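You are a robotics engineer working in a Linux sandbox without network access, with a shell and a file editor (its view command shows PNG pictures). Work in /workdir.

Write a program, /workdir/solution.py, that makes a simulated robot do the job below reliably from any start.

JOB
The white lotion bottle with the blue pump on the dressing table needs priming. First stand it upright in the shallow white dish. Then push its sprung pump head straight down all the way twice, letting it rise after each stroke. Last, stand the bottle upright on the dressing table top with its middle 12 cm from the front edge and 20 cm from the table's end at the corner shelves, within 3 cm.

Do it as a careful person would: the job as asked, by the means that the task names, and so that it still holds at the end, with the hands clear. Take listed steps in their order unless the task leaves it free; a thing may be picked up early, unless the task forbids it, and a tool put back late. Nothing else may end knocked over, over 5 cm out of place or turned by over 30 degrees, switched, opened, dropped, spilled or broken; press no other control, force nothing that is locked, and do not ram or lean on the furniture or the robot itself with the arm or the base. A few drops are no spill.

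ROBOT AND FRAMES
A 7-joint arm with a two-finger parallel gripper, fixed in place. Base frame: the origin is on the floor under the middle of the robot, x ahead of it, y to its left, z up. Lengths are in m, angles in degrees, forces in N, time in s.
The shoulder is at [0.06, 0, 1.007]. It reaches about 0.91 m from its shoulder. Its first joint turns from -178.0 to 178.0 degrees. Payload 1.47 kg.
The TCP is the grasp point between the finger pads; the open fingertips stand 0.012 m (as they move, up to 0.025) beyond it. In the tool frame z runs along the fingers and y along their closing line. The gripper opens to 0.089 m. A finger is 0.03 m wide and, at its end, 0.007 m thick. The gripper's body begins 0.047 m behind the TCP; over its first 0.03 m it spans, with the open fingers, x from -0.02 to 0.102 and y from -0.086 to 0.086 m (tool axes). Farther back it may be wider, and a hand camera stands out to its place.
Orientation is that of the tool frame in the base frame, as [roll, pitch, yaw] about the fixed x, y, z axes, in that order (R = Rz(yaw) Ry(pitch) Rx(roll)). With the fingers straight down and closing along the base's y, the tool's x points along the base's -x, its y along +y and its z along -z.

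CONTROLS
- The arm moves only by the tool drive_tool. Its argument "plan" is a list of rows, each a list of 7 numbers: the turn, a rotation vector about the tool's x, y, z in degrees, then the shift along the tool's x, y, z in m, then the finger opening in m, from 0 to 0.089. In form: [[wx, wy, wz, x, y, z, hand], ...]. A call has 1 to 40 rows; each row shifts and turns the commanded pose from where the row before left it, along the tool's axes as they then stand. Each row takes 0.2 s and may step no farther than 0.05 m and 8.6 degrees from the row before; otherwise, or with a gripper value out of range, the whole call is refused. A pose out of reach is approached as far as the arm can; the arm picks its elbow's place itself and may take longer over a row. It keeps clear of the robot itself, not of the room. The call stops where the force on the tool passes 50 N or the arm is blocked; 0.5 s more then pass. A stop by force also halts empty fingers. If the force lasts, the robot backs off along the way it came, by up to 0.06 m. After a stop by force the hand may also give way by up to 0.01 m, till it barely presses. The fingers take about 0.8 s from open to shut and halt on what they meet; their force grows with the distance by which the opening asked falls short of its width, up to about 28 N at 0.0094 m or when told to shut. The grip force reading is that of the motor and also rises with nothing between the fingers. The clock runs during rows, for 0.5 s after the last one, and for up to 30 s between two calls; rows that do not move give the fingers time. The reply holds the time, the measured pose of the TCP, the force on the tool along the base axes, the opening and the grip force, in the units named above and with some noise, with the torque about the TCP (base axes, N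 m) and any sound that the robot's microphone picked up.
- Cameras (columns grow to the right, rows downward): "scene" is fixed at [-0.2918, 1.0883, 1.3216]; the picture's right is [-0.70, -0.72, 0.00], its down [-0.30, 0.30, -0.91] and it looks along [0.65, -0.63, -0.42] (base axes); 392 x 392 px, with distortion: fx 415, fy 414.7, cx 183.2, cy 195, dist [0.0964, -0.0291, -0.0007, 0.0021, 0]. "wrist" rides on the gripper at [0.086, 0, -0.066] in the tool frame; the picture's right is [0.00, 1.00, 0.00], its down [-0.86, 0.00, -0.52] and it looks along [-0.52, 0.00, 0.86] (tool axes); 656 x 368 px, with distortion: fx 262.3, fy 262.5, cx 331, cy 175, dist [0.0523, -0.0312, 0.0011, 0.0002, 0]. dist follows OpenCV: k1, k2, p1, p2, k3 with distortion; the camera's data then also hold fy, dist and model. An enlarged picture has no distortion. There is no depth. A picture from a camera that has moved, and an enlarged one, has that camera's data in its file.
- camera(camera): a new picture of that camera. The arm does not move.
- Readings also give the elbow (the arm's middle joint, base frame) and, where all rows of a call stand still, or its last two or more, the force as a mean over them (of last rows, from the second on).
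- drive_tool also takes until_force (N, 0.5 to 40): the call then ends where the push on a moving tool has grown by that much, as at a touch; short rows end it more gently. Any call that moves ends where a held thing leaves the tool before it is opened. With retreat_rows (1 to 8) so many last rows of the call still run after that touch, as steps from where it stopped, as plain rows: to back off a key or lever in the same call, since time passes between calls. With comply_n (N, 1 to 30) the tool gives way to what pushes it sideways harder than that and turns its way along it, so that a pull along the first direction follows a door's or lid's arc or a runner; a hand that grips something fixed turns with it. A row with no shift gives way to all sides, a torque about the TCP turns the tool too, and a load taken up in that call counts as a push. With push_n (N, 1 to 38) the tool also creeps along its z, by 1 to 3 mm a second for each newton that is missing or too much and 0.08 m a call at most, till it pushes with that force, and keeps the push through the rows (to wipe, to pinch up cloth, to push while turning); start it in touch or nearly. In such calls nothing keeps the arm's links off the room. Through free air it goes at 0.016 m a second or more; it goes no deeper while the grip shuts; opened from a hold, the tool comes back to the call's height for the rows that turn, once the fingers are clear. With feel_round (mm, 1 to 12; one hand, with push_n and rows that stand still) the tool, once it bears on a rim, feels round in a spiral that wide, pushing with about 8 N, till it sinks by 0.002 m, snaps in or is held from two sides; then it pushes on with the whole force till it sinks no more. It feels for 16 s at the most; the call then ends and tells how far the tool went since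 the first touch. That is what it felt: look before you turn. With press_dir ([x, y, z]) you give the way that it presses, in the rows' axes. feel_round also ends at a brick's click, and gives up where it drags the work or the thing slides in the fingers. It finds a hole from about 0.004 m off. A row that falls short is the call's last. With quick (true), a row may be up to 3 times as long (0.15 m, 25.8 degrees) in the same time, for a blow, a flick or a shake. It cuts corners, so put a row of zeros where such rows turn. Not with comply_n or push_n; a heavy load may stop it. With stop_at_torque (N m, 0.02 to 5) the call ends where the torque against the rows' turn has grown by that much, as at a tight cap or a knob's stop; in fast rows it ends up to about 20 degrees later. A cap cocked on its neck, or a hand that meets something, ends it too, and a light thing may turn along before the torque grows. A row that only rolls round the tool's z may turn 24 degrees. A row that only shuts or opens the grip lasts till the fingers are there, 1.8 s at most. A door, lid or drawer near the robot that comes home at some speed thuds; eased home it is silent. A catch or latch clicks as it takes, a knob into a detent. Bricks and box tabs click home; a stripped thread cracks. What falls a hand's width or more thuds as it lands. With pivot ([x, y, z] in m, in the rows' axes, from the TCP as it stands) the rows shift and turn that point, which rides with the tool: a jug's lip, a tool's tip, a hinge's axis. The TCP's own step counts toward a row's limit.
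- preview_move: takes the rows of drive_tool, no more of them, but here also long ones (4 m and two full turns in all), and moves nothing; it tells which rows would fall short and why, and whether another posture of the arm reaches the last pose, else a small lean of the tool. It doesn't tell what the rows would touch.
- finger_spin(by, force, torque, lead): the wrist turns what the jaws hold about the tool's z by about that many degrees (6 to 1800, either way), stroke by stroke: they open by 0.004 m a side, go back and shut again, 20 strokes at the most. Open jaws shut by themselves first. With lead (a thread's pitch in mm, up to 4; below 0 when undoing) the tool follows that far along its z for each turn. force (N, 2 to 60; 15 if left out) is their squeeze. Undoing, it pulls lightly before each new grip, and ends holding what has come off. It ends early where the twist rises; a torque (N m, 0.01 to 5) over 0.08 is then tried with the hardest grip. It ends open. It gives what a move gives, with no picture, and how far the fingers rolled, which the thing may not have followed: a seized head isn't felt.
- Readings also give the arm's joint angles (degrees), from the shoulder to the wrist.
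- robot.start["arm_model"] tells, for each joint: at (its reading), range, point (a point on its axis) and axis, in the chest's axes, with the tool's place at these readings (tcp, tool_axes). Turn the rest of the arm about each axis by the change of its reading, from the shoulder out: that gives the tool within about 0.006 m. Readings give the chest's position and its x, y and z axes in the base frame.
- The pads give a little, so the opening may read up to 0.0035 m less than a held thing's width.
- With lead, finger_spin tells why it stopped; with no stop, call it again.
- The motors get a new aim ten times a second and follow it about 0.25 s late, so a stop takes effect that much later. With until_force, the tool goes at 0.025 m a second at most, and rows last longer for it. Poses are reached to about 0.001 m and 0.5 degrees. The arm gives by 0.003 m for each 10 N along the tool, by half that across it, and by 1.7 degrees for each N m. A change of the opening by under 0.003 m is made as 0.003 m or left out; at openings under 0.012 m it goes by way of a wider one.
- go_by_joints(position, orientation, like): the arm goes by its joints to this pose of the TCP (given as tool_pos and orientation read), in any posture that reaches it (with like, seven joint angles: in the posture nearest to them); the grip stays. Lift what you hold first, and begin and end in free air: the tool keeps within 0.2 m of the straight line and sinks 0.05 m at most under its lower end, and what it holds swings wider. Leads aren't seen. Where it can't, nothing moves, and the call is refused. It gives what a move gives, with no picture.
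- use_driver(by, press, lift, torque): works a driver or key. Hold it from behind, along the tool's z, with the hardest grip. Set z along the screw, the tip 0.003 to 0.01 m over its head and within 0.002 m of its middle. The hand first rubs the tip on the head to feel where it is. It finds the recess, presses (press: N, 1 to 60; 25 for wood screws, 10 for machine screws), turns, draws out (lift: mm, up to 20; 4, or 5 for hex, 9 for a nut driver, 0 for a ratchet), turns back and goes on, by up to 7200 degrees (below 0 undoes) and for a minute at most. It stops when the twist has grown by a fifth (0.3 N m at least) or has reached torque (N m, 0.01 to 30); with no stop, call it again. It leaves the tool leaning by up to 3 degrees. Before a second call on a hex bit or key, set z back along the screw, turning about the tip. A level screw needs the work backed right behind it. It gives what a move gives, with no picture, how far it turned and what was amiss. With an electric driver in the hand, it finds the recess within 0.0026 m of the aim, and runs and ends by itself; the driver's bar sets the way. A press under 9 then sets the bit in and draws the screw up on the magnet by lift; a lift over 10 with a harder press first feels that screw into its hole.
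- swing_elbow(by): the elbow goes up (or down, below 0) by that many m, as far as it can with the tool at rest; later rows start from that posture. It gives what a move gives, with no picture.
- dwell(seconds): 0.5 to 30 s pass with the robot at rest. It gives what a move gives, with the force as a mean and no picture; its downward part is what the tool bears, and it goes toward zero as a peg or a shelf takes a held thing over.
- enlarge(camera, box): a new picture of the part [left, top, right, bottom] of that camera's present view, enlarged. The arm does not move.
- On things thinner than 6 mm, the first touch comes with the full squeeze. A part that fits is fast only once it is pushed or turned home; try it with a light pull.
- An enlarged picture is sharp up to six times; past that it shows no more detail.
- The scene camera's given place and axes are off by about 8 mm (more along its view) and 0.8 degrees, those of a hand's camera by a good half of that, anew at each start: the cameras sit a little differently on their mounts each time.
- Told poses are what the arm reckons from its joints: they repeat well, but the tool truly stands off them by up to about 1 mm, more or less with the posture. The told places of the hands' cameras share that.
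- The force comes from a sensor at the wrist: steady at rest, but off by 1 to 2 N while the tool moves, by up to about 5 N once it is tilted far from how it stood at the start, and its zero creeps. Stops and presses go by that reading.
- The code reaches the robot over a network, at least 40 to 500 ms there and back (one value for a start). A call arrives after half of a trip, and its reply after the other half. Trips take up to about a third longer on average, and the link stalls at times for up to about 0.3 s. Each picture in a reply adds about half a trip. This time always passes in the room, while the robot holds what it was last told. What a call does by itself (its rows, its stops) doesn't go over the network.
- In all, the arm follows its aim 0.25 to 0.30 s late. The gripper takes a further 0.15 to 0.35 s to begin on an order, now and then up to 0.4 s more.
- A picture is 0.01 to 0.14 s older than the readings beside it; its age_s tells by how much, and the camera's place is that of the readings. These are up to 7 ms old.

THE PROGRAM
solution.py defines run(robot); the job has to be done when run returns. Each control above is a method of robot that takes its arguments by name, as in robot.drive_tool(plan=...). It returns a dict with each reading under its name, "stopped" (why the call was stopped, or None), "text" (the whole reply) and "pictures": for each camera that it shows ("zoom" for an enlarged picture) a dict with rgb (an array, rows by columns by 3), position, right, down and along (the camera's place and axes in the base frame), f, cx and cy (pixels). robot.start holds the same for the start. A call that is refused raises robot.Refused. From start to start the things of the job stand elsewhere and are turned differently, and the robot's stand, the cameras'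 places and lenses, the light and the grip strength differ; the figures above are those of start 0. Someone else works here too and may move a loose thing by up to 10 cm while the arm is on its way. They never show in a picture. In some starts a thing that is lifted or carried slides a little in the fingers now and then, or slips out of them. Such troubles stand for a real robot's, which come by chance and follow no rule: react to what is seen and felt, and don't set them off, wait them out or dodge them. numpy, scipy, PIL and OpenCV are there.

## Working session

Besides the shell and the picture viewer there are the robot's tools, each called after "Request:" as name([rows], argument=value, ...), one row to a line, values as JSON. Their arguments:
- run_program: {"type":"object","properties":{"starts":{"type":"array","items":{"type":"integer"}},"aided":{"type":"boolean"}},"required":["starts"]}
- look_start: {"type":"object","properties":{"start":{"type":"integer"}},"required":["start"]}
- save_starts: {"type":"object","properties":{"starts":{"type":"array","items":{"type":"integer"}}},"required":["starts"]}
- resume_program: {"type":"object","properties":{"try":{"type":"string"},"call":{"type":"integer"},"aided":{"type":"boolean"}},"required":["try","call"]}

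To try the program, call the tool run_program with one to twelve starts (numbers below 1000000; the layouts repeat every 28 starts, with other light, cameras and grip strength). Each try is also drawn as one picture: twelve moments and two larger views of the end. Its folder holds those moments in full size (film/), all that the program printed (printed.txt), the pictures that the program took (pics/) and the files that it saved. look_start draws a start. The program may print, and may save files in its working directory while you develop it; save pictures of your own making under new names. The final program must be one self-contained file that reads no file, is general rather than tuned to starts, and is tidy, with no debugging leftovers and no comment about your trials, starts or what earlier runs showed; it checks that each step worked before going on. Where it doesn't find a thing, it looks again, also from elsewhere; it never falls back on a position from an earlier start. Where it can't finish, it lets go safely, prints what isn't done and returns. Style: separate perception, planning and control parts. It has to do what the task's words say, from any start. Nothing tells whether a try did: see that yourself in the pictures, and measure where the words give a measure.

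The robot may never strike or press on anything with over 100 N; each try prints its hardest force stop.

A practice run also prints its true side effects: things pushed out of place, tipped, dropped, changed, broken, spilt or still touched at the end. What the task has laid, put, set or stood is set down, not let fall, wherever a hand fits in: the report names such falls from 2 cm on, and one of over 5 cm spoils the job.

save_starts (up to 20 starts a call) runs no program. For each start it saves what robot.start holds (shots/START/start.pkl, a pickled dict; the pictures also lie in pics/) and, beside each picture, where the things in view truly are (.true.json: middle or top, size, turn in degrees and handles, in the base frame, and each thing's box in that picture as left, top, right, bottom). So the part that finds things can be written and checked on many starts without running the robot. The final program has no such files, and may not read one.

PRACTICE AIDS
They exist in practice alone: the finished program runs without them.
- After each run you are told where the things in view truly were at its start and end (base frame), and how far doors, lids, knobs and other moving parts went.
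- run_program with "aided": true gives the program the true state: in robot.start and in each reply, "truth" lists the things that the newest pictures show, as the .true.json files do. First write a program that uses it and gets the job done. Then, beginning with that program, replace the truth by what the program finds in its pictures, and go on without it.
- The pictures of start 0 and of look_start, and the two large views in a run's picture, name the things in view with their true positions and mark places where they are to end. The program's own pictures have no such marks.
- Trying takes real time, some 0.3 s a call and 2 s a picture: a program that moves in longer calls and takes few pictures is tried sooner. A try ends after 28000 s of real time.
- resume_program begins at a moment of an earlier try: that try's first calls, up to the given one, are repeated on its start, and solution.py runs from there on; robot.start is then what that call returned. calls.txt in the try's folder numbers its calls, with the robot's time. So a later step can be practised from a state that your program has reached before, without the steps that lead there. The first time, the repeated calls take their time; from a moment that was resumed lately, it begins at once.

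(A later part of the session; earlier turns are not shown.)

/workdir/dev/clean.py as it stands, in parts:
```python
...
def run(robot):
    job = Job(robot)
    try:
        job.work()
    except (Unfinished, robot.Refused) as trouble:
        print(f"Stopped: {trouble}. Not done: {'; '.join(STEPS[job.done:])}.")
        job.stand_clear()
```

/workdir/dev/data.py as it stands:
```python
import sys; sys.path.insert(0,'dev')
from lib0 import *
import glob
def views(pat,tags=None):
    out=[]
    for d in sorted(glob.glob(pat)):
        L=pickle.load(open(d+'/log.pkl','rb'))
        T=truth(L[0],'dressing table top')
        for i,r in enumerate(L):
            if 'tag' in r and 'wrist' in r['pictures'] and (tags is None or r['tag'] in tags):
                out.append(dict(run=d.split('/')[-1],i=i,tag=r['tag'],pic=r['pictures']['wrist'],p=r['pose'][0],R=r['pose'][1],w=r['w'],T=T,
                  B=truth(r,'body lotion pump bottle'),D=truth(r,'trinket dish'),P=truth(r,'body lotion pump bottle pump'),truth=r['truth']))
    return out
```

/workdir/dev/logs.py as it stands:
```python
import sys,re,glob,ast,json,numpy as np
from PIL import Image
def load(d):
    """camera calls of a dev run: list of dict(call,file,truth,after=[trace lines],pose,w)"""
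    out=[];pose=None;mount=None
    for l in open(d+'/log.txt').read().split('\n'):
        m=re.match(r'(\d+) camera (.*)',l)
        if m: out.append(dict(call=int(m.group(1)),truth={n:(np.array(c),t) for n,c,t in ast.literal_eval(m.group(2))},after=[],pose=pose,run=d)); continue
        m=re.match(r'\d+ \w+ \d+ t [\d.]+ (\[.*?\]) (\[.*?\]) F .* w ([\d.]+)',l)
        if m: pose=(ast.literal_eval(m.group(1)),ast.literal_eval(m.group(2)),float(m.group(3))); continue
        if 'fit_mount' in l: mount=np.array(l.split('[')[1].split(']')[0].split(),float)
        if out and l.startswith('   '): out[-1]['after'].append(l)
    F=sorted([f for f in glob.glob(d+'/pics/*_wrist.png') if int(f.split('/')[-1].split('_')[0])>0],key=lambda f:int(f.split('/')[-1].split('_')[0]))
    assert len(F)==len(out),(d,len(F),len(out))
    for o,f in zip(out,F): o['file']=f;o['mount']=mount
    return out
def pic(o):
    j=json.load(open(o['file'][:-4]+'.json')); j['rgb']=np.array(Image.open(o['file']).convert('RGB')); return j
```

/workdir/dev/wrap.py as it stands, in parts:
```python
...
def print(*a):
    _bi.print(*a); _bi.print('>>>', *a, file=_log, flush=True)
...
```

```bash
cd /workdir && cat src/b_core.py src/c_find.py
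```

```text
def unit(v):
    return np.asarray(v, float) / np.linalg.norm(v, axis=-1, keepdims=True)


def at_height(xy, z):
    xy = np.asarray(xy, float)[..., :2]
    return np.concatenate([xy, np.full(xy.shape[:-1] + (1,), z)], axis=-1)


def gap(a, b):
    """Distance between places, seen from above."""
    return np.linalg.norm(np.asarray(a)[..., :2] - np.asarray(b)[..., :2], axis=-1)


def ring(count):
    angle = np.linspace(0, 2 * np.pi, count, endpoint=False)
    return np.column_stack([np.cos(angle), np.sin(angle), np.zeros(count)])


def axes_about(axis):
    """A frame (as columns) whose z is the given axis."""
    x = unit(np.cross(np.eye(3)[np.argmin(np.abs(axis))], axis))
    return np.column_stack([x, np.cross(axis, x), axis])


# ======================================================================================
# Perception
# ======================================================================================

def colour_channels(rgb):
    red, green, blue = np.moveaxis(rgb, 2, 0)
    return (red + green + blue) / 3, red - blue, green - (red + blue) / 2


class View:
    """One picture: its camera, corrected for how it sits on its mount, and its colours."""

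    def __init__(self, picture, mount=np.zeros(6)):
        self.told_position = np.array(picture["position"], float)
        self.told_axes = np.array([picture["right"], picture["down"], picture["along"]], float)
        self.focal = np.array([picture["f"], picture.get("fy", picture["f"])], float)
        self.centre = np.array([picture["cx"], picture["cy"]], float)
        self.dist = np.array(picture.get("dist", np.zeros(5)), float)
        self.set_mount(mount)
        rgb = cv2.GaussianBlur(picture["rgb"].astype(np.float32), (0, 0), 0.7)
        self.light, self.warm, self.green = colour_channels(np.log(rgb + 8))
        self.colour = np.dstack(colour_channels(rgb / np.percentile(rgb, 60))) * np.float32([1, 2.5, 2.5])
        self.size = np.array(self.light.shape[::-1])
        self.blue = (self.warm < -0.7) & (np.abs(self.green) < 0.27)
        self.near_blue = cv2.dilate(((self.warm < -0.35) & (np.abs(self.green) < 0.2)).astype(np.uint8), np.ones((7, 7))) > 0
        self.dark = (self.light < np.percentile(self.light, 80) - 0.95) & ~self.blue

    def set_mount(self, mount):
        """mount: the camera's turn (rad) and shift from its told pose, in its own axes."""
        self.axes = Rotation.from_rotvec(mount[:3]).as_matrix().T @ self.told_axes
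        self.position = self.told_position + mount[3:] @ self.told_axes

    def project(self, points):
        local = (points - self.position) @ self.axes.T
        depth = np.maximum(local[..., 2], 1e-3)
        x, y = np.clip(local[..., 0] / depth, -1.7, 1.7), np.clip(local[..., 1] / depth, -1.2, 1.2)
        k1, k2, p1, p2, k3 = self.dist
        r2 = np.minimum(x * x + y * y, 2.6)
        scale = 1 + r2 * (k1 + r2 * (k2 + r2 * k3))
        bent = np.stack([x * scale + 2 * p1 * x * y + p2 * (r2 + 2 * x * x),
                         y * scale + p1 * (r2 + 2 * y * y) + 2 * p2 * x * y], axis=-1)
        return np.where(local[..., 2:] > 0.01, self.centre + self.focal * bent, -1e3)

    def onto_plane(self, pixels, z):
        """Where the rays through these pixels meet the level plane at height z."""
        matrix = np.array([[self.focal[0], 0, self.centre[0]], [0, self.focal[1], self.centre[1]], [0, 0, 1]])
        flat = cv2.undistortPoints(np.asarray(pixels, float).reshape(-1, 1, 2), matrix, self.dist).reshape(-1, 2)
        rays = np.column_stack([flat, np.ones(len(flat))]) @ self.axes
        return self.position + rays * ((z - self.position[2]) / np.minimum(rays[:, 2], -1e-3))[:, None]

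    def contains(self, pixels, margin=1):
        return np.all((pixels >= margin) & (pixels <= self.size - 1 - margin), axis=-1)

    @staticmethod
    def sample(image, pixels):
        flat = pixels.reshape(-1, 2).astype(np.float32)
        grid = np.resize(flat, (-(-len(flat) // 1024) * 1024, 2)).reshape(-1, 1024, 2)
        values = cv2.remap(image.astype(np.float32), grid, None, cv2.INTER_LINEAR, borderMode=cv2.BORDER_REPLICATE)
        return values.reshape(-1, *image.shape[2:])[:len(flat)].reshape(pixels.shape[:-1] + image.shape[2:])

    def nearest_edges(self, points, tangents, reach, on_dark=False):
        """For points of an outline: the edge pixel nearby, the outline's normal, in view?, found?"""
        pixels = self.project(points)
        along = unit(self.project(points + 1e-4 * tangents) - pixels + 1e-9)
        normals = np.column_stack([along[:, 1], -along[:, 0]])
        steps = np.arange(-reach - 1.5, reach + 1.51, 0.5)
        probe = pixels[:, None] + steps[None, :, None] * normals[:, None]
        profile = sum(self.sample(self.colour[..., 0] if on_dark else self.colour, probe + k * along[:, None])
                      for k in (-1.5, 0, 1.5)).reshape(len(points), len(steps), -1) / 3
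        change = np.linalg.norm(profile[:, 4:] - profile[:, :-4], axis=2)
        steps = steps[2:-2]
        inner = change[:, 1:-1]
        peaks = np.where((inner >= change[:, :-2]) & (inner >= change[:, 2:]), inner, 0)
        best = np.argmax(np.sqrt(peaks) * np.exp(-0.5 * (steps[1:-1] / reach) ** 2), axis=1) + 1
        before, peak, after = (change[np.arange(len(points)), best + k] for k in (-1, 0, 1))
        offset = steps[best] + 0.25 * np.clip((after - before) / np.maximum(2 * peak - before - after, 1e-6), -2, 2)
        seen = self.contains(pixels, 3)
        if not on_dark:
            seen &= sum(self.sample(self.dark, pixels + k * normals) for k in (-2, 2)) < 1.5
        return pixels + offset[:, None] * normals, normals, seen, seen & (peaks.max(axis=1) > 0) & (peak > 0.10)


def solve(residuals, start, mean, spread, scale):
    """Robust least squares on pixel residuals, with a normal prior on the unknowns."""
    x = np.array(start, float)
    for _ in range(4):
        now = residuals(x)
        slopes = np.column_stack([(residuals(x + 1e-3 * step) - now) / 1e-3 for step in np.diag(spread)])
        weighted = slopes * (1 / (1 + (now / scale) ** 2))[:, None]
        x -= spread * np.linalg.solve(weighted.T @ slopes + np.eye(len(x)), weighted.T @ now + (x - mean) / spread)
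    return x


def bottle_outline(eye):
    """Points and tangents of the bottle's visible outline, for an eye in the bottle's own frame."""
    sides = unit(np.diff(BOTTLE_PROFILE, axis=0))
    normals = np.column_stack([sides[:, 1], -sides[:, 0]])
    distance, bearing = np.hypot(*eye[:2]), np.arctan2(eye[1], eye[0])
    parts = []
    for i, ((r, z), (nr, nz)) in enumerate(zip(BOTTLE_PROFILE[:-1], normals)):
        if i > 0:
            turn = np.linspace(-np.pi, np.pi, int(28 + 800 * r), endpoint=False)
            facing = [n[0] * (distance * np.cos(turn) - r) + n[1] * (eye[2] - z) for n in normals[i - 1:i + 1]]
            parts += [(r, z, t, 0, 0, 1) for t in turn[facing[0] * facing[1] < 0]]
        cosine = (r - nz * (eye[2] - z) / nr) / distance if nr > 0.05 else 2
        if abs(cosine) < 1:
            count = max(1, round(np.linalg.norm(BOTTLE_PROFILE[i + 1] - BOTTLE_PROFILE[i]) / (0.004 if r > 0.02 else 0.002)))
            for share in (np.arange(count) + 0.5) / count:
                place = BOTTLE_PROFILE[i] + share * (BOTTLE_PROFILE[i + 1] - BOTTLE_PROFILE[i])
                parts += [(*place, sign * np.arccos(cosine), *sides[i], 0) for sign in (-1, 1)]
    r, z, turn, outward, upward, around = np.array(parts).T
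    c, s = np.cos(turn + bearing), np.sin(turn + bearing)
    points = np.column_stack([r * c, r * s, z])
    tangents = np.column_stack([outward * c - around * s, outward * s + around * c, upward])
    keep = ~behind_bottle(points, eye, -0.0003)
    return points[keep], tangents[keep]


def behind_bottle(points, eye, margin):
    """Which points the bottle hides from the eye; all are in the bottle's own frame."""
    track = points[:, None] + unit(eye - points)[:, None] * np.arange(0.002, 0.3, 0.003)[None, :, None]
    radius = np.interp(track[..., 2], BOTTLE_PROFILE[:, 1], BOTTLE_PROFILE[:, 0], left=-1, right=-1)
    return np.any(np.hypot(track[..., 0], track[..., 1]) < radius + margin, axis=1)


@dataclass
class Bottle:
    foot: np.ndarray
    axis: np.ndarray
    support: float = 0.0

    @property
    def lean(self):
        return np.degrees(np.arccos(np.clip(self.axis[2], -1, 1)))

    def point(self, height):
        return self.foot + height * self.axis

    def hides(self, points, eye):
        frame = axes_about(self.axis)
        return behind_bottle((points - self.foot) @ frame, (eye - self.foot) @ frame, 0.003)


@dataclass
class Edges:
    """Points of a thing's outline, paired with the edges that a picture shows near them."""
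    view: View
    points: np.ndarray
    pixels: np.ndarray
    normals: np.ndarray
    in_view: float
    count_in_view: int

    @classmethod
    def near(cls, view, points, tangents, reach, usable=True, on_dark=False):
        pixels, normals, seen, found = view.nearest_edges(points, tangents, reach, on_dark)
        seen, found = seen & usable, found & usable
        return cls(view, points[found], pixels[found], normals[found], seen.mean(), seen.sum())

    def misses(self, points):
        return np.sum((self.view.project(points) - self.pixels) * self.normals, axis=1)

    def support(self, points, within):
        """The share of the outline in view that has an edge within so many pixels."""
        return np.sum(np.abs(self.misses(points)) < within) / max(self.count_in_view, 1)


def bottle_edges(view, bottle, reach):
    frame = axes_about(bottle.axis)
    local, tangents = bottle_outline((view.position - bottle.foot) @ frame)
    points = bottle.foot + local @ frame.T
    by_label = (local[:, 2] < 0.11) & (view.sample(view.near_blue, view.project(points)) > 0.5)
    return Edges.near(view, points, tangents @ frame.T, reach, usable=~by_label)


def dish_edges(view, middle, bottle, reach):
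    points = at_height(middle, TABLE_Z + DISH_RIM[1]) + DISH_RIM[0] * ring(120)
    usable = view.sample(view.near_blue, view.project(points)) < 0.5
    if bottle is not None:
        usable &= ~bottle.hides(points, view.position)
    return Edges.near(view, points, np.cross(UP, ring(120)), reach, usable)


def finger_outline():
    points, tangents = [], []
    for start, end in np.concatenate([FINGER_EDGES, FINGER_EDGES * [1, -1, 1]]):
        count = max(5, round(np.linalg.norm(end - start) / 0.0012))
        points += list(np.linspace(start, end, count))
        tangents += [unit(end - start)] * count
    return np.array(points), np.array(tangents)


def fit_bottle(view, guess, shift, rise, lean, reaches=(7, 5, 3, 2, 2)):
    """Fit the bottle's outline; shift, rise and lean say how far it may be from the guess."""
    frame, pivot = axes_about(guess.axis), guess.point(0.12)
    spread = np.array([shift, shift, rise, np.radians(lean), np.radians(lean)])

    def moved(points, x, back=False):
        turn = Rotation.from_rotvec(frame[:, :2] @ x[3:]).as_matrix()
        return pivot + (points - pivot - x[:3]) @ turn if back else pivot + x[:3] + (points - pivot) @ turn.T

    x, bottle = np.zeros(5), Bottle(guess.foot, guess.axis)
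    within = max(1.2, 0.0005 * view.focal[0] / np.linalg.norm(pivot - view.position))
    for reach in reaches:
        edges = bottle_edges(view, bottle, reach)
        if len(edges.points) < 20:
            return Bottle(guess.foot, guess.axis)
        points = moved(edges.points, x, back=True)
        x = solve(lambda y: edges.misses(moved(points, y)), x, np.zeros(5), spread, reach / 3)
        foot, above = moved(np.array([guess.foot, guess.point(1)]), x)
        bottle = Bottle(foot, above - foot, edges.support(moved(points, x), within))
    return bottle


def fit_dish(view, guess, bottle=None, reaches=(7, 4, 2.5, 2)):
    """Fit the dish's rim. Gives its middle, the share of the rim in view and the share of that found."""
    middle = np.array(guess[:2], float)
    for reach in reaches:
        edges = dish_edges(view, middle, bottle, reach)
        if len(edges.points) < 8:
            return middle, edges.in_view, 0.0
        rim = edges.points - at_height(middle, 0)
        middle = solve(lambda y: edges.misses(rim + at_height(y, 0)), middle, guess[:2], np.array([0.01, 0.01]), reach / 3)
    return middle, edges.in_view, edges.support(rim + at_height(middle, 0), 1.0)


@dataclass
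class Table:
    corner: np.ndarray
    turn: float

    @property
    def axes(self):
        """Rows: along the front edge away from the shelves, and from the front edge to the back."""
        return np.array([[np.cos(self.turn), np.sin(self.turn)], [-np.sin(self.turn), np.cos(self.turn)]])

    def point(self, from_end, from_front):
        return self.corner + np.stack(np.broadcast_arrays(from_end, from_front), axis=-1) @ self.axes

    def local(self, points):
        return (np.asarray(points)[..., :2] - self.corner) @ self.axes.T

    def grid(self, step, beyond=0.0):
        return self.point(*np.meshgrid(np.arange(0, TABLE_LENGTH + beyond, step), np.arange(0, TABLE_DEPTH, step)))


def wood_mask(view):
    """The warm and fairly light pixels: the table top, as against the neutral walls, shelves and floor."""
    warm = cv2.GaussianBlur(view.warm, (0, 0), 1.2)
    plain = ~view.dark & (np.abs(view.green - np.median(view.green)) < 0.08)
    split = np.mean(np.percentile(warm[plain], [10, 90]))
    for _ in range(5):
        split = (np.median(warm[plain & (warm < split)]) + np.median(warm[plain & (warm >= split)])) / 2
    wood = plain & (warm > split)
    wood &= (view.light > np.median(view.light[wood]) - 0.75) & (warm < np.median(warm[wood]) + 0.3)
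    return cv2.erode(wood.astype(np.uint8), np.ones((3, 3))) > 0


def finger_mask(view):
    """The picture's lower parts that the fingers take up."""
    rows, columns = np.indices(view.dark.shape)
    side = np.abs(columns - view.centre[0]) / view.size[0]
    return cv2.dilate((view.dark & (rows > 0.55 * view.size[1]) & (side > 0.10) & (side < 0.42)
                       & (side - 0.25 < 1.2 * (rows / view.size[1] - 0.7) + 0.12)).astype(np.uint8), np.ones((5, 5))) > 0


def find_table(views):
    """The table's front corner at the shelves and its turn; None unless both edges there are seen."""
    step, strip = 0.01, 6
    span = np.arange(-1.3, 1.3, step)
    floor = at_height(np.stack(np.meshgrid(span, span), axis=-1), TABLE_Z)
    masks = [np.where(finger_mask(view), 0, np.where(wood_mask(view), 1.0, -1.0)) for view in views]
    votes = 0
    for view, mask in zip(views, masks):
        pixels = view.project(floor)
        votes = votes + view.sample(mask, pixels) * view.contains(pixels)
    votes = np.clip(votes, -1, 1).astype(np.float32)
    length, depth = round(TABLE_LENGTH / step), round(TABLE_DEPTH / step)
    pattern = np.zeros((depth + strip, length + strip), np.float32)
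    pattern[:2 * strip, strip:] = pattern[strip:, :2 * strip] = 1
    pattern[:strip] = pattern[:, :strip] = -1
    middle, best = 1.3 / step, (-np.inf, None)
    for turn in np.arange(-180, 180, 2.0):
        turned = cv2.warpAffine(votes, cv2.getRotationMatrix2D((middle, middle), turn, 1), votes.shape)
        _, score, _, place = cv2.minMaxLoc(cv2.matchTemplate(turned, pattern, cv2.TM_CCORR)[int(middle):])
        if score > best[0]:
            origin = Table(np.zeros(2), np.radians(turn))
            best = score, Table(origin.point((place[0] + strip - middle) * step, (place[1] + strip) * step), origin.turn)
    return fit_table(views, masks, best[1])


def fit_table(views, masks, table):
    """Fit the front edge and the end edge to where the wood ends in the pictures."""
    for reach in (0.04, 0.02):
        found = {"front": [], "end": []}
        steps = np.arange(-reach, reach, 0.001)
        for view, mask in zip(views, masks):
            eye = table.local(view.position)
            for name, size, k in (("front", TABLE_LENGTH, 1), ("end", TABLE_DEPTH, 0)):
                # From outside, the wood ends at the lower edge of the top's side.
                z = TABLE_Z - (TABLE_THICKNESS if eye[k] < 0 else 0)
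                along, across = np.meshgrid(np.arange(0.02, size - 0.05, 0.01), steps, indexing="ij")
                points = table.point(along, across) if k else table.point(across, along)
                pixels = view.project(at_height(points, z))
                values = view.sample(mask, pixels) * view.contains(pixels)
                cut = np.argmin(np.cumsum(values, axis=1), axis=1)
                clean = np.abs(values - np.sign(np.arange(len(steps)) - cut[:, None] - 0.5)).mean(axis=1) < 0.2
                clean &= (cut > 3) & (cut < len(steps) - 4)
                found[name] += list(points[np.arange(len(cut)), cut][clean] + 0.0005 * table.axes[k])
        if min(map(len, found.values())) < 20:
            return None

        def residuals(x):
            moved = Table(x[:2], x[2])
            return np.r_[moved.local(found["front"])[:, 1], moved.local(found["end"])[:, 0]] / 0.002

        guess = np.r_[table.corner, table.turn]
        x = solve(residuals, guess, guess, np.array([0.05, 0.05, 0.1]), reach / 0.01)
        table = Table(x[:2], x[2])
    return table


def wood_colour(view, table):
    """The usual light, warmth and green of the table top in this picture."""
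    pixels = view.project(at_height(table.grid(0.01), TABLE_Z))
    pixels = pixels[view.contains(pixels)]
    colours = view.sample(np.dstack([view.light, view.warm, view.green]), pixels[view.sample(view.dark, pixels) < 0.5])
    return np.median(colours, axis=0) if len(colours) else np.zeros(3)


def white_mask(view, table):
    """From 0 to 1: how white, as against wooden, each pixel looks."""
    light, warm, green = wood_colour(view, table)
    paler = np.clip((warm - view.warm - 0.03) / 0.08, 0, 1) * (view.warm > warm - 0.45)
    return paler * np.clip((view.light - light + 0.35) / 0.25, 0, 1) * (np.abs(view.green - green) < 0.1)


def best_places(grid, score, count, least):
    """The best scoring places of a grid that lie some way apart."""
    places, score = [], score.copy()
    while len(places) < count and score.max() > least:
        places.append(grid[np.argmax(score)])
        score[gap(grid, places[-1]) < 0.025] = -np.inf
    return places


def find_bottle(view, table):
    """The standing bottle: a blue collar on a white body, with the outline that it should have."""
    grid = table.grid(0.005, beyond=0.1).reshape(-1, 2)
    grid = grid[view.sample(view.blue, view.project(at_height(grid, TABLE_Z + 0.168))) > 0.5]
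    if not len(grid):
        return None
    toward = at_height(unit(view.position[:2] - grid), 0)
    beside = np.cross(UP, toward)
    white = white_mask(view, table)

    def share(mask, spots):
        points = [at_height(grid, TABLE_Z + 0.004 + z) + x * toward + y * beside for x, y, z in spots]
        return view.sample(mask, view.project(np.array(points))).mean(axis=0)

    score = share(view.blue, [(0.012, 0, 0.162), (0, 0.009, 0.166), (0, -0.009, 0.166)])
    score *= share(white, [(0.022, 0, 0.136), (0.033, 0, 0.124), (0, 0.028, 0.126), (0, -0.028, 0.126)])
    score += 0.5 * share(np.maximum(white, view.blue), [(0.018, y, z) for y in (-0.027, 0.027) for z in (0.01, 0.04, 0.08)])
    score -= 0.5 * share(white, [(0, y, z) for y in (-0.045, 0.045) for z in (0.01, 0.05, 0.09)] + [(0.048, 0, 0)] * 2)
    guesses = [Bottle(at_height(place, TABLE_Z + 0.004), UP) for place in best_places(grid, score, 3, 0.6)]
    for lean, reaches in ((0.5, (7, 5, 3, 2, 2)), (6.0, (14, 10, 7, 5, 3, 2, 2))):
        fits = [fit_bottle(view, guess, 0.01, 0.005, lean, reaches) for guess in guesses]
        best = max(fits, key=lambda fit: fit.support, default=None)
        if best is not None and best.support > 0.68:
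            return best
    return None


def find_dish(view, table, bottle):
    """The middle of the dish: a white disc, or the rim round the bottle's foot, of the right size."""
    grid = table.grid(0.005).reshape(-1, 2)
    grid = grid[view.contains(view.project(at_height(grid, TABLE_Z + DISH_HEIGHT)), 10)]
    if not len(grid):
        return None
    white = white_mask(view, table)

    def share(radius):
        return view.sample(white, view.project(at_height(grid, TABLE_Z + DISH_RIM[1])[:, None] + radius * ring(16))).mean(axis=1)

    score = (share(0.02) + 2 * share(DISH_RADIUS - 0.008)) / 3 - share(DISH_RADIUS + 0.009)
    guesses = best_places(grid, score, 4, 0.25) + ([] if bottle is None else [bottle.foot])
    fits = [fit_dish(view, guess, bottle) for guess in guesses]
    good = [(support, middle) for middle, in_view, support in fits if in_view > 0.4 and support > 0.8]
    return max(good, key=lambda fit: fit[0])[1] if good else None


def find_held_bottle(view, last):
    """The bottle between the fingers: as it last was, else slid down, else tipped too; None if it can't be made out."""
    guesses = [Bottle(last.point(-drop), last.axis) for drop in np.arange(0, 0.046, 0.003)]
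    for drop in (0.012, 0.02, 0.028, 0.036):
        axes = unit(last.axis + np.tan(np.radians(8)) * ring(8))
        guesses += [Bottle(last.point(GRIP_HEIGHT) - (GRIP_HEIGHT + drop) * axis, axis) for axis in axes]
    best = Bottle(last.foot, last.axis)
    for guess in guesses:
        fit = fit_bottle(view, guess, 0.003, 0.005, 2.0, reaches=(14, 9, 6, 4, 3))
        best = max(best, fit, key=lambda bottle: bottle.support)
        if best.support > 0.75:
            break
    return best if best.support > GOOD_FIT else None


def mount_from_fingers(pictures, hand_camera):
    """A first measure of the camera's mount, from pictures of the open hand; also gives the fingers' view."""
    brightest = np.max([cv2.GaussianBlur(picture["rgb"], (0, 0), 0.5) for picture in pictures], axis=0)
    view = View(dict(hand_camera, rgb=brightest))
    points, tangents = finger_outline()
    level = cv2.GaussianBlur(np.exp(np.minimum(view.light, 4.6)), (0, 0), 1.5)
    slope = np.dstack([cv2.Sobel(level, -1, 1, 0), cv2.Sobel(level, -1, 0, 1)])
    run = unit(view.project(points + 1e-4 * tangents) - view.project(points))
    span = np.linspace(-0.012, 0.012, 25)
    shifts = np.stack(np.meshgrid(span, span, 2 * span), axis=-1).reshape(-1, 3)
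    across = view.sample(slope, view.project(points - (shifts @ view.axes)[:, None])) * run[:, ::-1] * [1, -1]
    return np.r_[0, 0, 0, shifts[np.argmax(np.abs(across.sum(axis=2)).mean(axis=1))]], view


def fit_mount(pictures, hand_camera, table):
    """The camera's mount with which the fingers, the dish and the bottle fit in all these pictures."""
    mount, fingers = mount_from_fingers(pictures, hand_camera)
    views = [View(picture, mount) for picture in pictures]
    bottles = [find_bottle(view, table) for view in views]
    dishes = [find_dish(view, table, bottle) for view, bottle in zip(views, bottles)]
    places = [[None if bottle is None else bottle.foot[:2] for bottle in bottles], dishes]
    newest = [next((place for place in seen[::-1] if place is not None), np.zeros(2)) for seen in places]
    foot_z = TABLE_Z + (DISH_FLOOR if gap(*newest) < 0.03 else 0)
    x = start = np.r_[mount, newest[0], newest[1]]
    for reach in (5, 3, 2):
        fingers.set_mount(x[:6])
        outlines = [(Edges.near(fingers, *finger_outline(), reach, on_dark=True), 0)]
        for i, view in enumerate(views):
            view.set_mount(x[:6])
            for thing in (0, 1):
                if places[thing][i] is not None and gap(places[thing][i], newest[thing]) < 0.02:
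                    edges = (dish_edges(view, x[8:], bottles[i], reach) if thing else
                             bottle_edges(view, Bottle(at_height(x[6:8], foot_z), UP), reach))
                    outlines.append((edges, 1 + thing))

        def residuals(y):
            shifts = at_height(np.r_[0, 0, y[6:] - x[6:]].reshape(3, 2), 0)
            for view in [fingers] + views:
                view.set_mount(y[:6])
            return 0.4 * np.concatenate([edges.misses(edges.points + shifts[thing]) for edges, thing in outlines])

        x = solve(residuals, x, np.r_[np.zeros(6), start[6:]], np.r_[MOUNT_SPREAD, [0.02] * 4], 0.13 * reach)
    return x[:6]


def find_clutter(view, table, bottle, dish):
    """For each cell of the table's grid: does this picture show it, and does a thing lie there?"""
    cells = at_height(table.grid(MAP_STEP), TABLE_Z + 0.006)
    pixels = view.project(cells)
    light, warm, green = wood_colour(view, table)
    odd = (np.abs(view.warm - warm) > 0.3) | (np.abs(view.green - green) > 0.11) | (view.light < light - 0.8)
    odd = (odd | (white_mask(view, table) > 0.9)).astype(np.uint8)
    covered = finger_mask(view).astype(np.uint8)
    shapes = []
    if bottle is not None:
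        shapes.append(np.concatenate([bottle.point(z) + (r + 0.006) * ring(24) for r, z in BOTTLE_PROFILE]))
        shapes.append(np.concatenate([bottle.point(z) + NOZZLE_LENGTH * ring(24) for z in (0.18, PUMP_TOP)]))
    if dish is not None:
        shapes.append(np.concatenate([at_height(dish, TABLE_Z + z) + (DISH_RADIUS + 0.005) * ring(24) for z in (0, DISH_HEIGHT)]))
    for shape in shapes:
        cv2.fillConvexPoly(covered, cv2.convexHull(view.project(shape).astype(np.int32)), 1)
    shown = view.contains(pixels, 2) & (view.sample(covered, pixels) < 0.1) & (gap(cells, view.position) < 0.65)
    taken = cv2.morphologyEx(odd, cv2.MORPH_OPEN, np.ones((3, 3)))
    return shown, view.sample(taken, pixels) > 0.3


class Scene:
    """What the pictures have shown so far: the table, the bottle, the dish and what else lies about."""

    def __init__(self, table, mount):
        self.table, self.mount = table, mount
        self.bottle = self.dish = None
        self.cells = table.grid(MAP_STEP)
        self.taken = np.zeros(self.cells.shape[:2], bool)

    def view(self, picture):
        return View(picture, self.mount)

    def see(self, picture):
        """Take in a picture of the table with the hand open; gives the bottle and the dish that it shows."""
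        view = self.view(picture)
        bottle = find_bottle(view, self.table)
        self.bottle = self.bottle if bottle is None else bottle
        dish = find_dish(view, self.table, self.bottle)
        self.dish = self.dish if dish is None else dish
        shown, taken = find_clutter(view, self.table, self.bottle, self.dish)
        self.taken[shown] = taken[shown]
        if bottle is not None:
            self.taken[gap(self.cells, bottle.foot) < BOTTLE_RADIUS + 0.008] = False
        if dish is not None:
            self.taken[gap(self.cells, dish) < DISH_RADIUS + 0.008] = False
        return {"bottle": None if bottle is None else bottle.foot[:2], "dish": dish}

    def place_of(self, thing):
        if thing == "dish":
            return self.dish
        return None if self.bottle is None else self.bottle.foot[:2]

    def dish_has_moved(self, view, bottle):
        middle, in_view, support = fit_dish(view, self.dish, bottle)
        return in_view > 0.15 and (support < 0.45 or gap(middle, self.dish) > 0.005)

    def in_dish(self, place, within=0.01):
        return self.dish is not None and gap(place, self.dish) < within

    def floor_at(self, place):
        return TABLE_Z + (DISH_FLOOR if self.in_dish(place, 0.02) else 0)
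```

```bash
cd /workdir && cat dev/build.sh dev/wrap.py; cat dev/slips.py; ls runs | tail -30; ls runs | wc -l
```

```text
cd /workdir; cat src/a_head.py src/b_core.py src/c_find.py src/d_plan.py src/e_ctrl.py src/f_job.py | cat -s | python3 -c "
import sys,re
s=sys.stdin.read()
s=re.sub(r'\n\n(?=(@dataclass\n|class |def |# =====+\n# ))','\n\n\n',s)
sys.stdout.write(s)" > dev/clean.py
if [ "$1" = dev ]; then cat dev/clean.py dev/wrap.py > solution.py; else cp dev/clean.py solution.py; fi
python3 -c "import ast;ast.parse(open('/workdir/solution.py').read())"


# ---------------- DEV ONLY
import pickle as _pk, builtins as _bi
_run = run
_log = open('log.txt', 'w')
def print(*a):
    _bi.print(*a); _bi.print('>>>', *a, file=_log, flush=True)
def _p(*a): _bi.print(*a, file=_log, flush=True)
np.set_printoptions(precision=4, suppress=True, linewidth=200)
class _R:
    def __init__(s, r): s.r = r; s.start = r.start; s.Refused = r.Refused; s.n = 0
    def __getattr__(s, k):
        f = getattr(s.r, k)
        def g(**kw):
            r = f(**kw); s.n += 1
            if 'tool_pos' in r:
                _p(s.n, k, len(kw.get('plan', [])), 't', r['t'], r['tool_pos'], r['orientation'], 'F', r['contact_force'], 'w', r['grip_width'], r['grip_force'], 'q', r['joint angles'], (r['stopped'] or '')[:150], [l for l in r['text'].split('\n') if 'sound' in l or 'hear' in l or 'thud' in l])
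            else:
                _p(s.n, k, [(t['name'][-6:], t.get('centre'), t.get('tilt')) for t in r.get('truth', []) if t['name'].startswith(('body', 'trinket')) and 'tilt' in t])
            return r
        return g
def _trace(owner, name, show):
    f = owner[name] if isinstance(owner, dict) else getattr(owner, name)
    def g(*a, **k):
        r = f(*a, **k); _p('   ', name, show(r, *a)); return r
    if isinstance(owner, dict): owner[name] = g
    else: setattr(owner, name, g)
_b = lambda b: None if b is None else (b.point(0.0885), round(b.lean, 1), round(b.support, 2))
_trace(globals(), 'find_held_bottle', lambda r, *a: _b(r))
_trace(globals(), 'fit_mount', lambda r, *a: r)
_trace(globals(), 'bottoming_force', lambda r, *a: (r, a))
_trace(Scene, 'see', lambda r, s, p: (_b(s.bottle) if r['bottle'] is not None else None, r['dish']))
_trace(Scene, 'dish_has_moved', lambda r, s, v, b: (r, [np.round(x, 4) for x in fit_dish(v, s.dish, b)]))
_trace(Job, 'stands_at', lambda r, s, *a: (r, s.scene.table.point(0.2, 0.12)))
_trace(Job, 'pick_up', lambda r, s, *a: (r, _b(s.scene.bottle)))
def run(robot): _run(_R(robot))
import sys; sys.path.insert(0,'dev')
from logs import *
for d in sorted(sum([glob.glob('runs/'+p) for p in sys.argv[1:]],[])):
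    out=[];prev=None;k=0;n=0
    for o in load(d):
        if not any('find_held_bottle' in l for l in o['after']): prev=None; continue
        p=np.array(o['pose'][0]); c,t=o['truth']['bottle']; rel=c[2]-p[2]
        if prev is None: k=0;dist=0;n+=1
        else:
            k+=1; dist+=np.linalg.norm(p-prev[0])
            if prev[1]-rel>0.0035: out.append(f'pick{n} step{k} {1000*dist:.0f}mm drop{1000*(prev[1]-rel):.0f} tilt{t}')
        prev=(p,rel)
    if out: print(d[9:],' | '.join(out))
012_start22
012_start23
012_start24
012_start25
012_start26
012_start27
013_start1000
013_start1001
013_start1002
013_start1003
013_start1004
013_start1005
013_start1006
013_start1007
013_start1008
013_start1009
013_start1010
013_start1011
014_start2000
015_start2001
015_start2002
015_start2003
015_start2004
015_start2005
015_start2006
015_start2007
015_start2008
015_start2009
015_start2010
015_start2011
70
```

```bash
cd /workdir && python3 dev/slips.py '01*' ; echo; cat dev/logs.py; cat dev/show.py; cat runs/015_start2010/printed.txt
```

```text
start1 pick2 step9 287mm drop5 tilt0
start2 pick1 step1 37mm drop32 tilt1 | pick3 step8 245mm drop7 tilt0
start11 pick1 step1 36mm drop35 tilt0 | pick2 step1 37mm drop26 tilt0 | pick4 step2 48mm drop29 tilt8
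start13 pick1 step1 37mm drop23 tilt0
start4 pick1 step1 39mm drop39 tilt0
start18 pick2 step4 91mm drop5 tilt0
start19 pick1 step1 36mm drop33 tilt1
start21 pick2 step8 235mm drop5 tilt0 | pick2 step12 432mm drop6 tilt0
start23 pick1 step1 37mm drop31 tilt0 | pick3 step1 29mm drop4 tilt0
start27 pick1 step1 40mm drop40 tilt0 | pick3 step1 30mm drop29 tilt1 | pick4 step7 189mm drop5 tilt0
start1003 pick2 step12 427mm drop23 tilt0
start1004 pick1 step9 288mm drop4 tilt0 | pick2 step3 74mm drop4 tilt1 | pick2 step10 357mm drop6 tilt0
start1007 pick1 step7 269mm drop5 tilt0 | pick2 step10 314mm drop5 tilt0
start1009 pick2 step2 41mm drop33 tilt2
start2004 pick3 step3 65mm drop6 tilt1 | pick3 step4 90mm drop26 tilt3 | pick4 step3 116mm drop5 tilt1
start2009 pick1 step1 39mm drop39 tilt0 | pick3 step1 28mm drop25 tilt0 | pick4 step8 243mm drop7 tilt1
start2010 pick1 step2 96mm drop4 tilt0

import sys,re,glob,ast,json,numpy as np
from PIL import Image
def load(d):
    """camera calls of a dev run: list of dict(call,file,truth,after=[trace lines],pose,w)"""
    out=[];pose=None;mount=None
    for l in open(d+'/log.txt').read().split('\n'):
        m=re.match(r'(\d+) camera (.*)',l)
        if m: out.append(dict(call=int(m.group(1)),truth={n:(np.array(c),t) for n,c,t in ast.literal_eval(m.group(2))},after=[],pose=pose,run=d)); continue
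        m=re.match(r'\d+ \w+ \d+ t [\d.]+ (\[.*?\]) (\[.*?\]) F .* w ([\d.]+)',l)
        if m: pose=(ast.literal_eval(m.group(1)),ast.literal_eval(m.group(2)),float(m.group(3))); continue
        if 'fit_mount' in l: mount=np.array(l.split('[')[1].split(']')[0].split(),float)
        if out and l.startswith('   '): out[-1]['after'].append(l)
    F=sorted([f for f in glob.glob(d+'/pics/*_wrist.png') if int(f.split('/')[-1].split('_')[0])>0],key=lambda f:int(f.split('/')[-1].split('_')[0]))
    assert len(F)==len(out),(d,len(F),len(out))
    for o,f in zip(out,F): o['file']=f;o['mount']=mount
    return out
def pic(o):
    j=json.load(open(o['file'][:-4]+'.json')); j['rgb']=np.array(Image.open(o['file']).convert('RGB')); return j
import sys,re
for l in open(sys.argv[1]+'/log.txt').read().split('\n')[int(sys.argv[2]) if len(sys.argv)>2 else 0:int(sys.argv[3]) if len(sys.argv)>3 else None]:
    l=re.sub(r'np\.float64\(([^)]*)\)',r'\1',l).replace('array(','').replace('np.','').replace('])',']').replace('drive_tool','dt').replace("'bottle', ",'B').replace("'t dish', ",'D')
    l=re.sub(r' q \[[^\]]*\]','',l); l=re.sub(r'(\.\d{4})\d+',r'\1',l)
    print(l[:170])
SCENARIO 10
The bottle slid by 5 mm in the fingers.
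Done: stand the bottle in the dish
INJECT bottle 90 0.07
The pump was pressed 0 mm deep.
The pump was pressed 16 mm deep.
Done: first pump stroke
The pump was pressed 16 mm deep.
Done: second pump stroke
The bottle has slipped out of the fingers.
Stopped: the bottle wasn't found standing on the table. Not done: stand the bottle at its place.
```

```bash
cd /workdir && grep -n "held thing left" -B14 -A3 runs/015_start2010/log.txt | cut -c1-330
```

```text
131-76 camera [('bottle', [0.897, -0.156, 0.831], 0), ('t dish', [0.897, -0.155, 0.747], 0)]
132-77 drive_tool 3 t 125.5 [0.8198, -0.1435, 0.843] [-180.0, -74.7, -10.8] F [1.3, 0.7, 0.5] w 0.0888 0.1 q [-6.3, 62.2, -6.9, 89.4, -0.6, -46.1, 6.6]  []
133-78 camera [('bottle', [0.897, -0.156, 0.831], 0), ('t dish', [0.897, -0.155, 0.747], 0)]
134-79 drive_tool 5 t 127.9 [0.8919, -0.1556, 0.8309] [-180.0, -74.7, -10.8] F [1.3, 0.2, 0.2] w 0.0888 0.0 q [-8.1, 77.6, -6.3, 59.4, -0.7, -31.5, 6.9]  []
135-80 drive_tool 1 t 130.3 [0.8917, -0.1556, 0.8305] [179.9, -74.7, -10.7] F [1.1, 0.1, 0.2] w 0.0709 28.1 q [-8.1, 77.6, -6.3, 59.4, -0.7, -31.6, 6.9]  []
136-81 camera [('bottle', [0.897, -0.156, 0.831], 0), ('t dish', [0.897, -0.155, 0.747], 0)]
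137-    find_held_bottle (array([ 0.8977, -0.1567,  0.8317]), np.float64(0.4), np.float64(0.94))
138-    pick_up (True, (array([ 0.8964, -0.1566,  0.8314]), np.float64(0.4), np.float64(0.81)))
139-82 drive_tool 6 t 132.9 [0.8905, -0.1561, 0.8585] [-180.0, -74.4, -10.7] F [1.3, 0.0, -4.3] w 0.0709 28.0 q [-8.1, 72.2, -6.1, 64.4, -1.5, -31.0, 7.1]  []
140-83 camera [('bottle', [0.896, -0.157, 0.86], 0), ('t dish', [0.897, -0.155, 0.747], 0)]
141-    find_held_bottle (array([ 0.8965, -0.1572,  0.8599]), np.float64(0.2), np.float64(0.95))
142-84 drive_tool 4 t 135.1 [0.8707, -0.1438, 0.8593] [180.0, -74.4, -10.3] F [1.7, 0.3, -3.9] w 0.0709 27.4 q [-6.8, 67.4, -6.3, 74.0, -0.9, -35.7, 6.7]  []
143-85 camera [('bottle', [0.876, -0.144, 0.858], 0), ('t dish', [0.897, -0.155, 0.747], 0)]
144-    find_held_bottle (array([ 0.8763, -0.1447,  0.8578]), np.float64(0.2), np.float64(0.86))
145:86 drive_tool 5 t 137.5 [0.8509, -0.1345, 0.8623] [-179.4, -74.0, -10.4] F [1.3, 0.2, 0.2] w 0.0224 2.6 q [-6.3, 63.0, -6.1, 82.2, -1.4, -39.2, 6.6] stopped in row 5: the held thing left the tool; the commanded pose is now the measured one []
146->>> The bottle has slipped out of the fingers.
147-87 drive_tool 1 t 139.6 [0.8508, -0.1346, 0.8623] [-179.5, -74.1, -10.2] F [1.4, 0.2, 0.4] w 0.0888 0.0 q [-6.3, 63.1, -6.1, 82.2, -1.3, -39.3, 6.6]  []
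148-88 drive_tool 5 t 141.4 [0.7624, -0.1197, 0.8628] [-179.5, -74.2, -10.3] F [1.5, -0.1, 0.3] w 0.0888 0.0 q [-4.8, 51.3, -6.5, 108.2, -0.8, -53.5, 5.7]  []
```

```bash
cd /workdir && ls shots | head -50 | tr '\n' ' '; ls shots/0; python3 - <<'E'
import json,glob,numpy as np
for s in range(28):
    f=glob.glob(f'shots/{s}/**/*scene.true.json',recursive=True)
    if not f: print(s,'none'); continue
    j=json.load(open(f[0]))
    things=j if isinstance(j,list) else j.get('things',j)
    if s==0: print(json.dumps(things)[:2500])
E
```

```text
0 1 10 11 12 13 14 15 16 17 18 19 2 20 21 22 23 24 25 26 27 28 29 3 30 31 32 33 34 35 36 37 38 39 4 5 6 7 8 9 pics
start.pkl
[{"name": "body lotion pump bottle", "centre": [0.639, 0.428, 0.823], "size": [0.072, 0.072, 0.177], "yaw": 110.0, "tilt": 0, "foot_top_z": [0.735, 0.912], "box": [113, 158, 140, 218]}, {"name": "trinket dish", "centre": [0.397, 0.561, 0.747], "size": [0.11, 0.11, 0.024], "yaw": -101.0, "tilt": 0, "foot_top_z": [0.735, 0.759], "box": [121, 244, 166, 271]}, {"name": "body lotion pump bottle pump", "centre": [0.642, 0.419, 0.933], "handles": [[0.639, 0.428, 0.94]], "moves": "slides", "axis": [0.0, 0.0, -1.0], "now": -0.0, "shut_open": [0.0, 0.013], "box": [119, 145, 132, 159]}, {"name": "dressing table top", "top": [0.559, 0.573, 0.735], "size": [0.8, 0.36], "yaw": -45.0}]
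```

```bash
cd /workdir && cat dev/rt.py; cat dev/mont.py; cat dev/scan.py; cat dev/inject.py; ls dev
```

```text
import sys; sys.path.insert(0,'dev')
from data import *
import time
exec(open('dev/clean.py').read())
M=pickle.load(open('dev/mounts.pkl','rb'));ims=[]
for run_ in sorted(M):
    V=views('runs/'+run_);tag={}
    for v in V: tag.setdefault(v['tag'],v)
    tb=find_table([View(tag[k]['pic'],M[run_]) for k in('first','survey')]);sc=Scene(tb,M[run_]);t0=time.time()
    for t in('first','survey','goal','dish','bottle'): sc.see(tag[t]['pic'])
    t1=time.time();g=Ground(sc);r1=g.route_into_dish(sc.bottle.foot[:2]);r2=g.route(sc.dish,g.final_place());print(run_,t1-t0,time.time()-t1,len(r1),len(r2))
    im=np.where(sc.taken,0,np.where(g.allowed,255,170)).astype(np.uint8)
    im=cv2.cvtColor(cv2.resize(im,None,fx=3,fy=3,interpolation=0),cv2.COLOR_GRAY2BGR);px=lambda p:tuple((tb.local(p)/MAP_STEP*3).astype(int))
    for p,r in((sc.bottle.foot,.036),(sc.dish,.055),(g.final_place(),.036)): cv2.circle(im,px(p),int(r/MAP_STEP*3),(0,0,255))
    for p in r1: cv2.circle(im,px(p),3,(255,0,0),-1)
    for p in r2: cv2.circle(im,px(p),3,(0,160,0),-1)
    ims.append(cv2.copyMakeBorder(im[::-1],2,2,2,2,0))
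ims+= [ims[0]*0]*2
cv2.imwrite('dev/m.png',np.vstack([np.hstack(ims[i:i+3]) for i in range(0,12,3)]))
import sys,cv2,numpy as np
out,cols,sc=sys.argv[1],int(sys.argv[2]),float(sys.argv[3])
ims=[cv2.imread(f) for f in sys.argv[4:]]
H=max(i.shape[0] for i in ims);W=max(i.shape[1] for i in ims)
L=[]
for f,i in zip(sys.argv[4:],ims):
    c=np.zeros((H,W,3),np.uint8);c[:i.shape[0],:i.shape[1]]=i
    c=cv2.resize(c,None,fx=sc,fy=sc,interpolation=cv2.INTER_CUBIC if sc>1 else cv2.INTER_AREA)
    cv2.putText(c,f.split('/')[-1][:-4],(3,14),0,0.45,(0,255,255),1);L.append(c)
while len(L)%cols:L.append(np.zeros_like(L[0]))
cv2.imwrite(out,np.vstack([np.hstack(L[i:i+cols]) for i in range(0,len(L),cols)]))
import sys,re,glob,ast,numpy as np
for d in sorted(sum([glob.glob('runs/'+p) for p in sys.argv[1:]],[]),key=lambda s:(s[:8],int(s.split('start')[1]))):
    try: L=open(d+'/log.txt').read().split('\n')
    except: continue
    last={};w=0.089;ev=[];maxtilt=0;minsup=1;shut=False;bf=[];none=0
    for l in L:
        m=re.search(r' w ([\d.]+)',l)
        if m: w=float(m.group(1)); shut|=w<0.085
        m=re.match(r'(\d+) camera (.*)',l)
        if m:
            for n,c,t in ast.literal_eval(m.group(2)):
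                c=np.array(c); maxtilt=max(maxtilt,t or 0)
                if n in last and np.linalg.norm(c-last[n])>0.003 and (n!='bottle' or not shut): ev.append((int(m.group(1)),n[-4:],int(1000*np.linalg.norm(c-last[n]))))
                last[n]=c
                if n=='bottle': shut=w<0.085
        if 'find_held_bottle None' in l: none+=1
        m=re.search(r'find_held_bottle .*float64\(([\d.]+)\)\)',l)
        if m: minsup=min(minsup,float(m.group(1)))
        m=re.search(r'bottoming_force \(([\d.]+)',l)
        if m: bf.append(round(float(m.group(1))))
    print(d[5:],'tilt',maxtilt,'minsup',minsup,'none',none,'F',bf,ev)


# ---------------- DEV ONLY: false beliefs
def _once(owner, name, when, act, before=True):
    f = getattr(owner, name); st = {'n': 0}
    def g(s, *a, **k):
        st['n'] += 1; hit = st['n'] == when
        if hit and before: act(s)
        r = f(s, *a, **k)
        if hit and not before: act(s)
        return r
    setattr(owner, name, g)
def _dir(place, deg, d):
    o = outward(place); return d * (np.cos(np.radians(deg)) * o + np.sin(np.radians(deg)) * np.cross(UP, o))
def _sb(deg, d):
    def act(j):
        b = j.scene.bottle; j.scene.bottle = Bottle(b.foot + _dir(b.foot, deg, d), b.axis); print('INJECT bottle', deg, d)
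    return act
def _sd(deg, d):
    def act(j):
        j.scene.dish = j.scene.dish + _dir(j.scene.dish, deg, d)[:2]; print('INJECT dish', deg, d)
    return act
def _blind(act):
    def g(j):
        act(j); f = Scene.dish_has_moved; Scene.dish_has_moved = lambda *a: False
        _once(Job, 'put_down', 1, lambda j: setattr(Scene, 'dish_has_moved', f))
    return g
_SC = [
 lambda: _once(Job, 'pick_up', 1, _sb(-90, 0.10)),
 lambda: _once(Job, 'pick_up', 1, _sb(20, 0.085)),
 lambda: _once(Job, 'pick_up', 1, _sb(160, 0.10)),
 lambda: _once(Job, 'pick_up', 1, _sb(90, 0.022)),
 lambda: _once(Job, 'pick_up', 1, _sd(90, 0.09), False),
 lambda: _once(Job, 'pick_up', 1, _sd(-130, 0.05), False),
 lambda: _once(Job, 'pick_up', 1, _sd(0, 0.02), False),
 lambda: _once(Job, 'pick_up', 1, _blind(_sd(90, 0.03)), False),
 lambda: _once(Job, 'pick_up', 1, _blind(_sd(180, 0.06)), False),
 lambda: _once(Job, 'pick_up', 1, _blind(_sd(0, 0.016)), False),
 lambda: _once(Job, 'press', 1, _sb(90, 0.07)),
 lambda: _once(Job, 'pick_up', 2, lambda j: (_sb(-90, 0.07)(j), _sd(-90, 0.07)(j))),
]
def run(robot):
    import os
    i = int(open('/workdir/dev/counter').read()) if os.path.exists('/workdir/dev/counter') else -1
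    print('SCENARIO', i)
    if i >= 0:
        open('/workdir/dev/counter', 'w').write(str(i + 1)); _SC[i % len(_SC)]()
    _run(_R(robot))
build.sh
cl.py
clean.py
counter
data.py
ev.py
ev2.py
held.py
inhand.py
inject.py
kin.py
learn.py
lib0.py
lib1.py
logs.py
m.png
m2.png
mnt.py
mont.py
mounts.pkl
ov.py
ov2.py
prof.py
rect.py
rt.py
scan.py
sheet.py
sheet_scene0.png
sheet_scene12.png
sheet_scene24.png
sheet_wrist0.png
sheet_wrist12.png
sheet_wrist24.png
show.py
slips.py
t
wrap.py
```

```bash
cd /workdir && python3 - <<'E'
import json,glob,numpy as np
for s in range(28):
    f=glob.glob(f'shots/{s}/**/*scene.true.json',recursive=True)
    j=json.load(open(f[0])); T={t['name']:t for t in j}
    b=T.get('body lotion pump bottle');p=T.get('body lotion pump bottle pump');d=T.get('trinket dish')
    if not(b and p): print(s,list(T)); continue
    c=np.array(b['centre'][:2]);n=np.array(p['centre'][:2])-c;o=c-[0.06,0]
    a=(np.degrees(np.arctan2(n[1],n[0])-np.arctan2(o[1],o[0]))+180)%360-180
    print(s,'nozzle vs outward',round(a),'reach',round(np.linalg.norm(o),3),'dish',round(np.linalg.norm(np.array(d['centre'][:2])-[.06,0]),3) if d else None, 'gap',round(np.linalg.norm(np.array(d['centre'][:2])-c),3) if d else None, T['dressing table top']['yaw'])
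E
```

```text
Traceback (most recent call last):
  File "<stdin>", line 4, in <module>
TypeError: string indices must be integers, not 'str'
```

```bash
cd /workdir && python3 - <<'E'
import json,glob,numpy as np
for s in range(28):
    f=glob.glob(f'shots/{s}/**/*scene.true.json',recursive=True)
    j=json.load(open(f[0])); j=j if isinstance(j,list) else j['things']; T={t['name']:t for t in j}
    b=T.get('body lotion pump bottle');p=T.get('body lotion pump bottle pump');d=T.get('trinket dish')
    if not(b and p): print(s,list(T)); continue
    c=np.array(b['centre'][:2]);n=np.array(p['centre'][:2])-c;o=c-[0.06,0]
    a=(np.degrees(np.arctan2(n[1],n[0])-np.arctan2(o[1],o[0]))+180)%360-180
    print(s,'nozzle vs outward',round(a),'reach',round(np.linalg.norm(o),3),'dish',round(np.linalg.norm(np.array(d['centre'][:2])-[.06,0]),3) if d else None, 'gap',round(np.linalg.norm(np.array(d['centre'][:2])-c),3) if d else None, T['dressing table top']['yaw'])
E
```

```text
0 nozzle vs outward -108 reach 0.72 dish 0.654 gap 0.276 -45.0
1 nozzle vs outward -93 reach 0.761 dish 0.852 gap 0.3 -45.0
2 nozzle vs outward -164 reach 0.733 dish 0.86 gap 0.274 -45.0
3 nozzle vs outward -71 reach 0.728 dish 0.744 gap 0.116 -45.0
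4 nozzle vs outward 16 reach 0.756 dish 0.693 gap 0.25 -45.0
5 nozzle vs outward -3 reach 0.734 dish 0.846 gap 0.25 -45.0
6 nozzle vs outward 92 reach 0.784 dish 0.81 gap 0.155 -45.0
7 nozzle vs outward 149 reach 0.752 dish 0.722 gap 0.165 -45.0
8 nozzle vs outward 154 reach 0.72 dish 0.625 gap 0.175 -45.0
9 nozzle vs outward -64 reach 0.81 dish 0.818 gap 0.151 -90.0
10 nozzle vs outward -25 reach 0.743 dish 0.818 gap 0.171 -45.0
11 nozzle vs outward 112 reach 0.804 dish 0.775 gap 0.146 -45.0
12 nozzle vs outward -134 reach 0.789 dish 0.762 gap 0.196 -45.0
13 nozzle vs outward 118 reach 0.778 dish 0.786 gap 0.238 -45.0
14 nozzle vs outward 16 reach 0.828 dish 0.682 gap 0.187 -45.0
15 nozzle vs outward -88 reach 0.781 dish 0.821 gap 0.203 -45.0
16 nozzle vs outward 123 reach 0.785 dish 0.666 gap 0.199 -90.0
17 nozzle vs outward -161 reach 0.789 dish 0.67 gap 0.145 -45.0
18 nozzle vs outward 16 reach 0.773 dish 0.613 gap 0.206 -45.0
19 nozzle vs outward -12 reach 0.693 dish 0.856 gap 0.272 -45.0
20 nozzle vs outward -6 reach 0.771 dish 0.63 gap 0.243 -45.0
21 nozzle vs outward 8 reach 0.781 dish 0.827 gap 0.213 -45.0
22 nozzle vs outward -135 reach 0.695 dish 0.851 gap 0.212 -90.0
23 nozzle vs outward -134 reach 0.796 dish 0.666 gap 0.161 -90.0
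24 nozzle vs outward -44 reach 0.8 dish 0.694 gap 0.152 -90.0
25 nozzle vs outward -42 reach 0.726 dish 0.615 gap 0.212 -45.0
26 nozzle vs outward -140 reach 0.792 dish 0.837 gap 0.237 -45.0
27 nozzle vs outward -88 reach 0.76 dish 0.615 gap 0.267 -45.0
```

```bash
cd /workdir && ls -d runs/*start17 runs/*start2 runs/*start1010 runs/*start2005; python3 - <<'E'
import sys; sys.path.insert(0,'dev')
from logs import *
import subprocess
fs=[]
for d in glob.glob('runs/01*start17')+glob.glob('runs/01*start2')+glob.glob('runs/01*start8'):
    L=[o for o in load(d) if any('find_held' in l for l in o['after'])]
    fs+= [L[0]['file'],L[1]['file']]
print(fs)
subprocess.run(['python3','dev/mont.py','dev/m.png','2','0.8']+fs[:6])
E
ls runs/011_start17/film 2>/dev/null | head -20
```

```text
runs/009_start2
runs/010_start2
runs/012_start17
runs/013_start1010
runs/015_start2005
['runs/012_start17/pics/024_wrist.png', 'runs/012_start17/pics/026_wrist.png', 'runs/010_start2/pics/025_wrist.png', 'runs/010_start2/pics/027_wrist.png', 'runs/011_start8/pics/024_wrist.png', 'runs/011_start8/pics/026_wrist.png']
```

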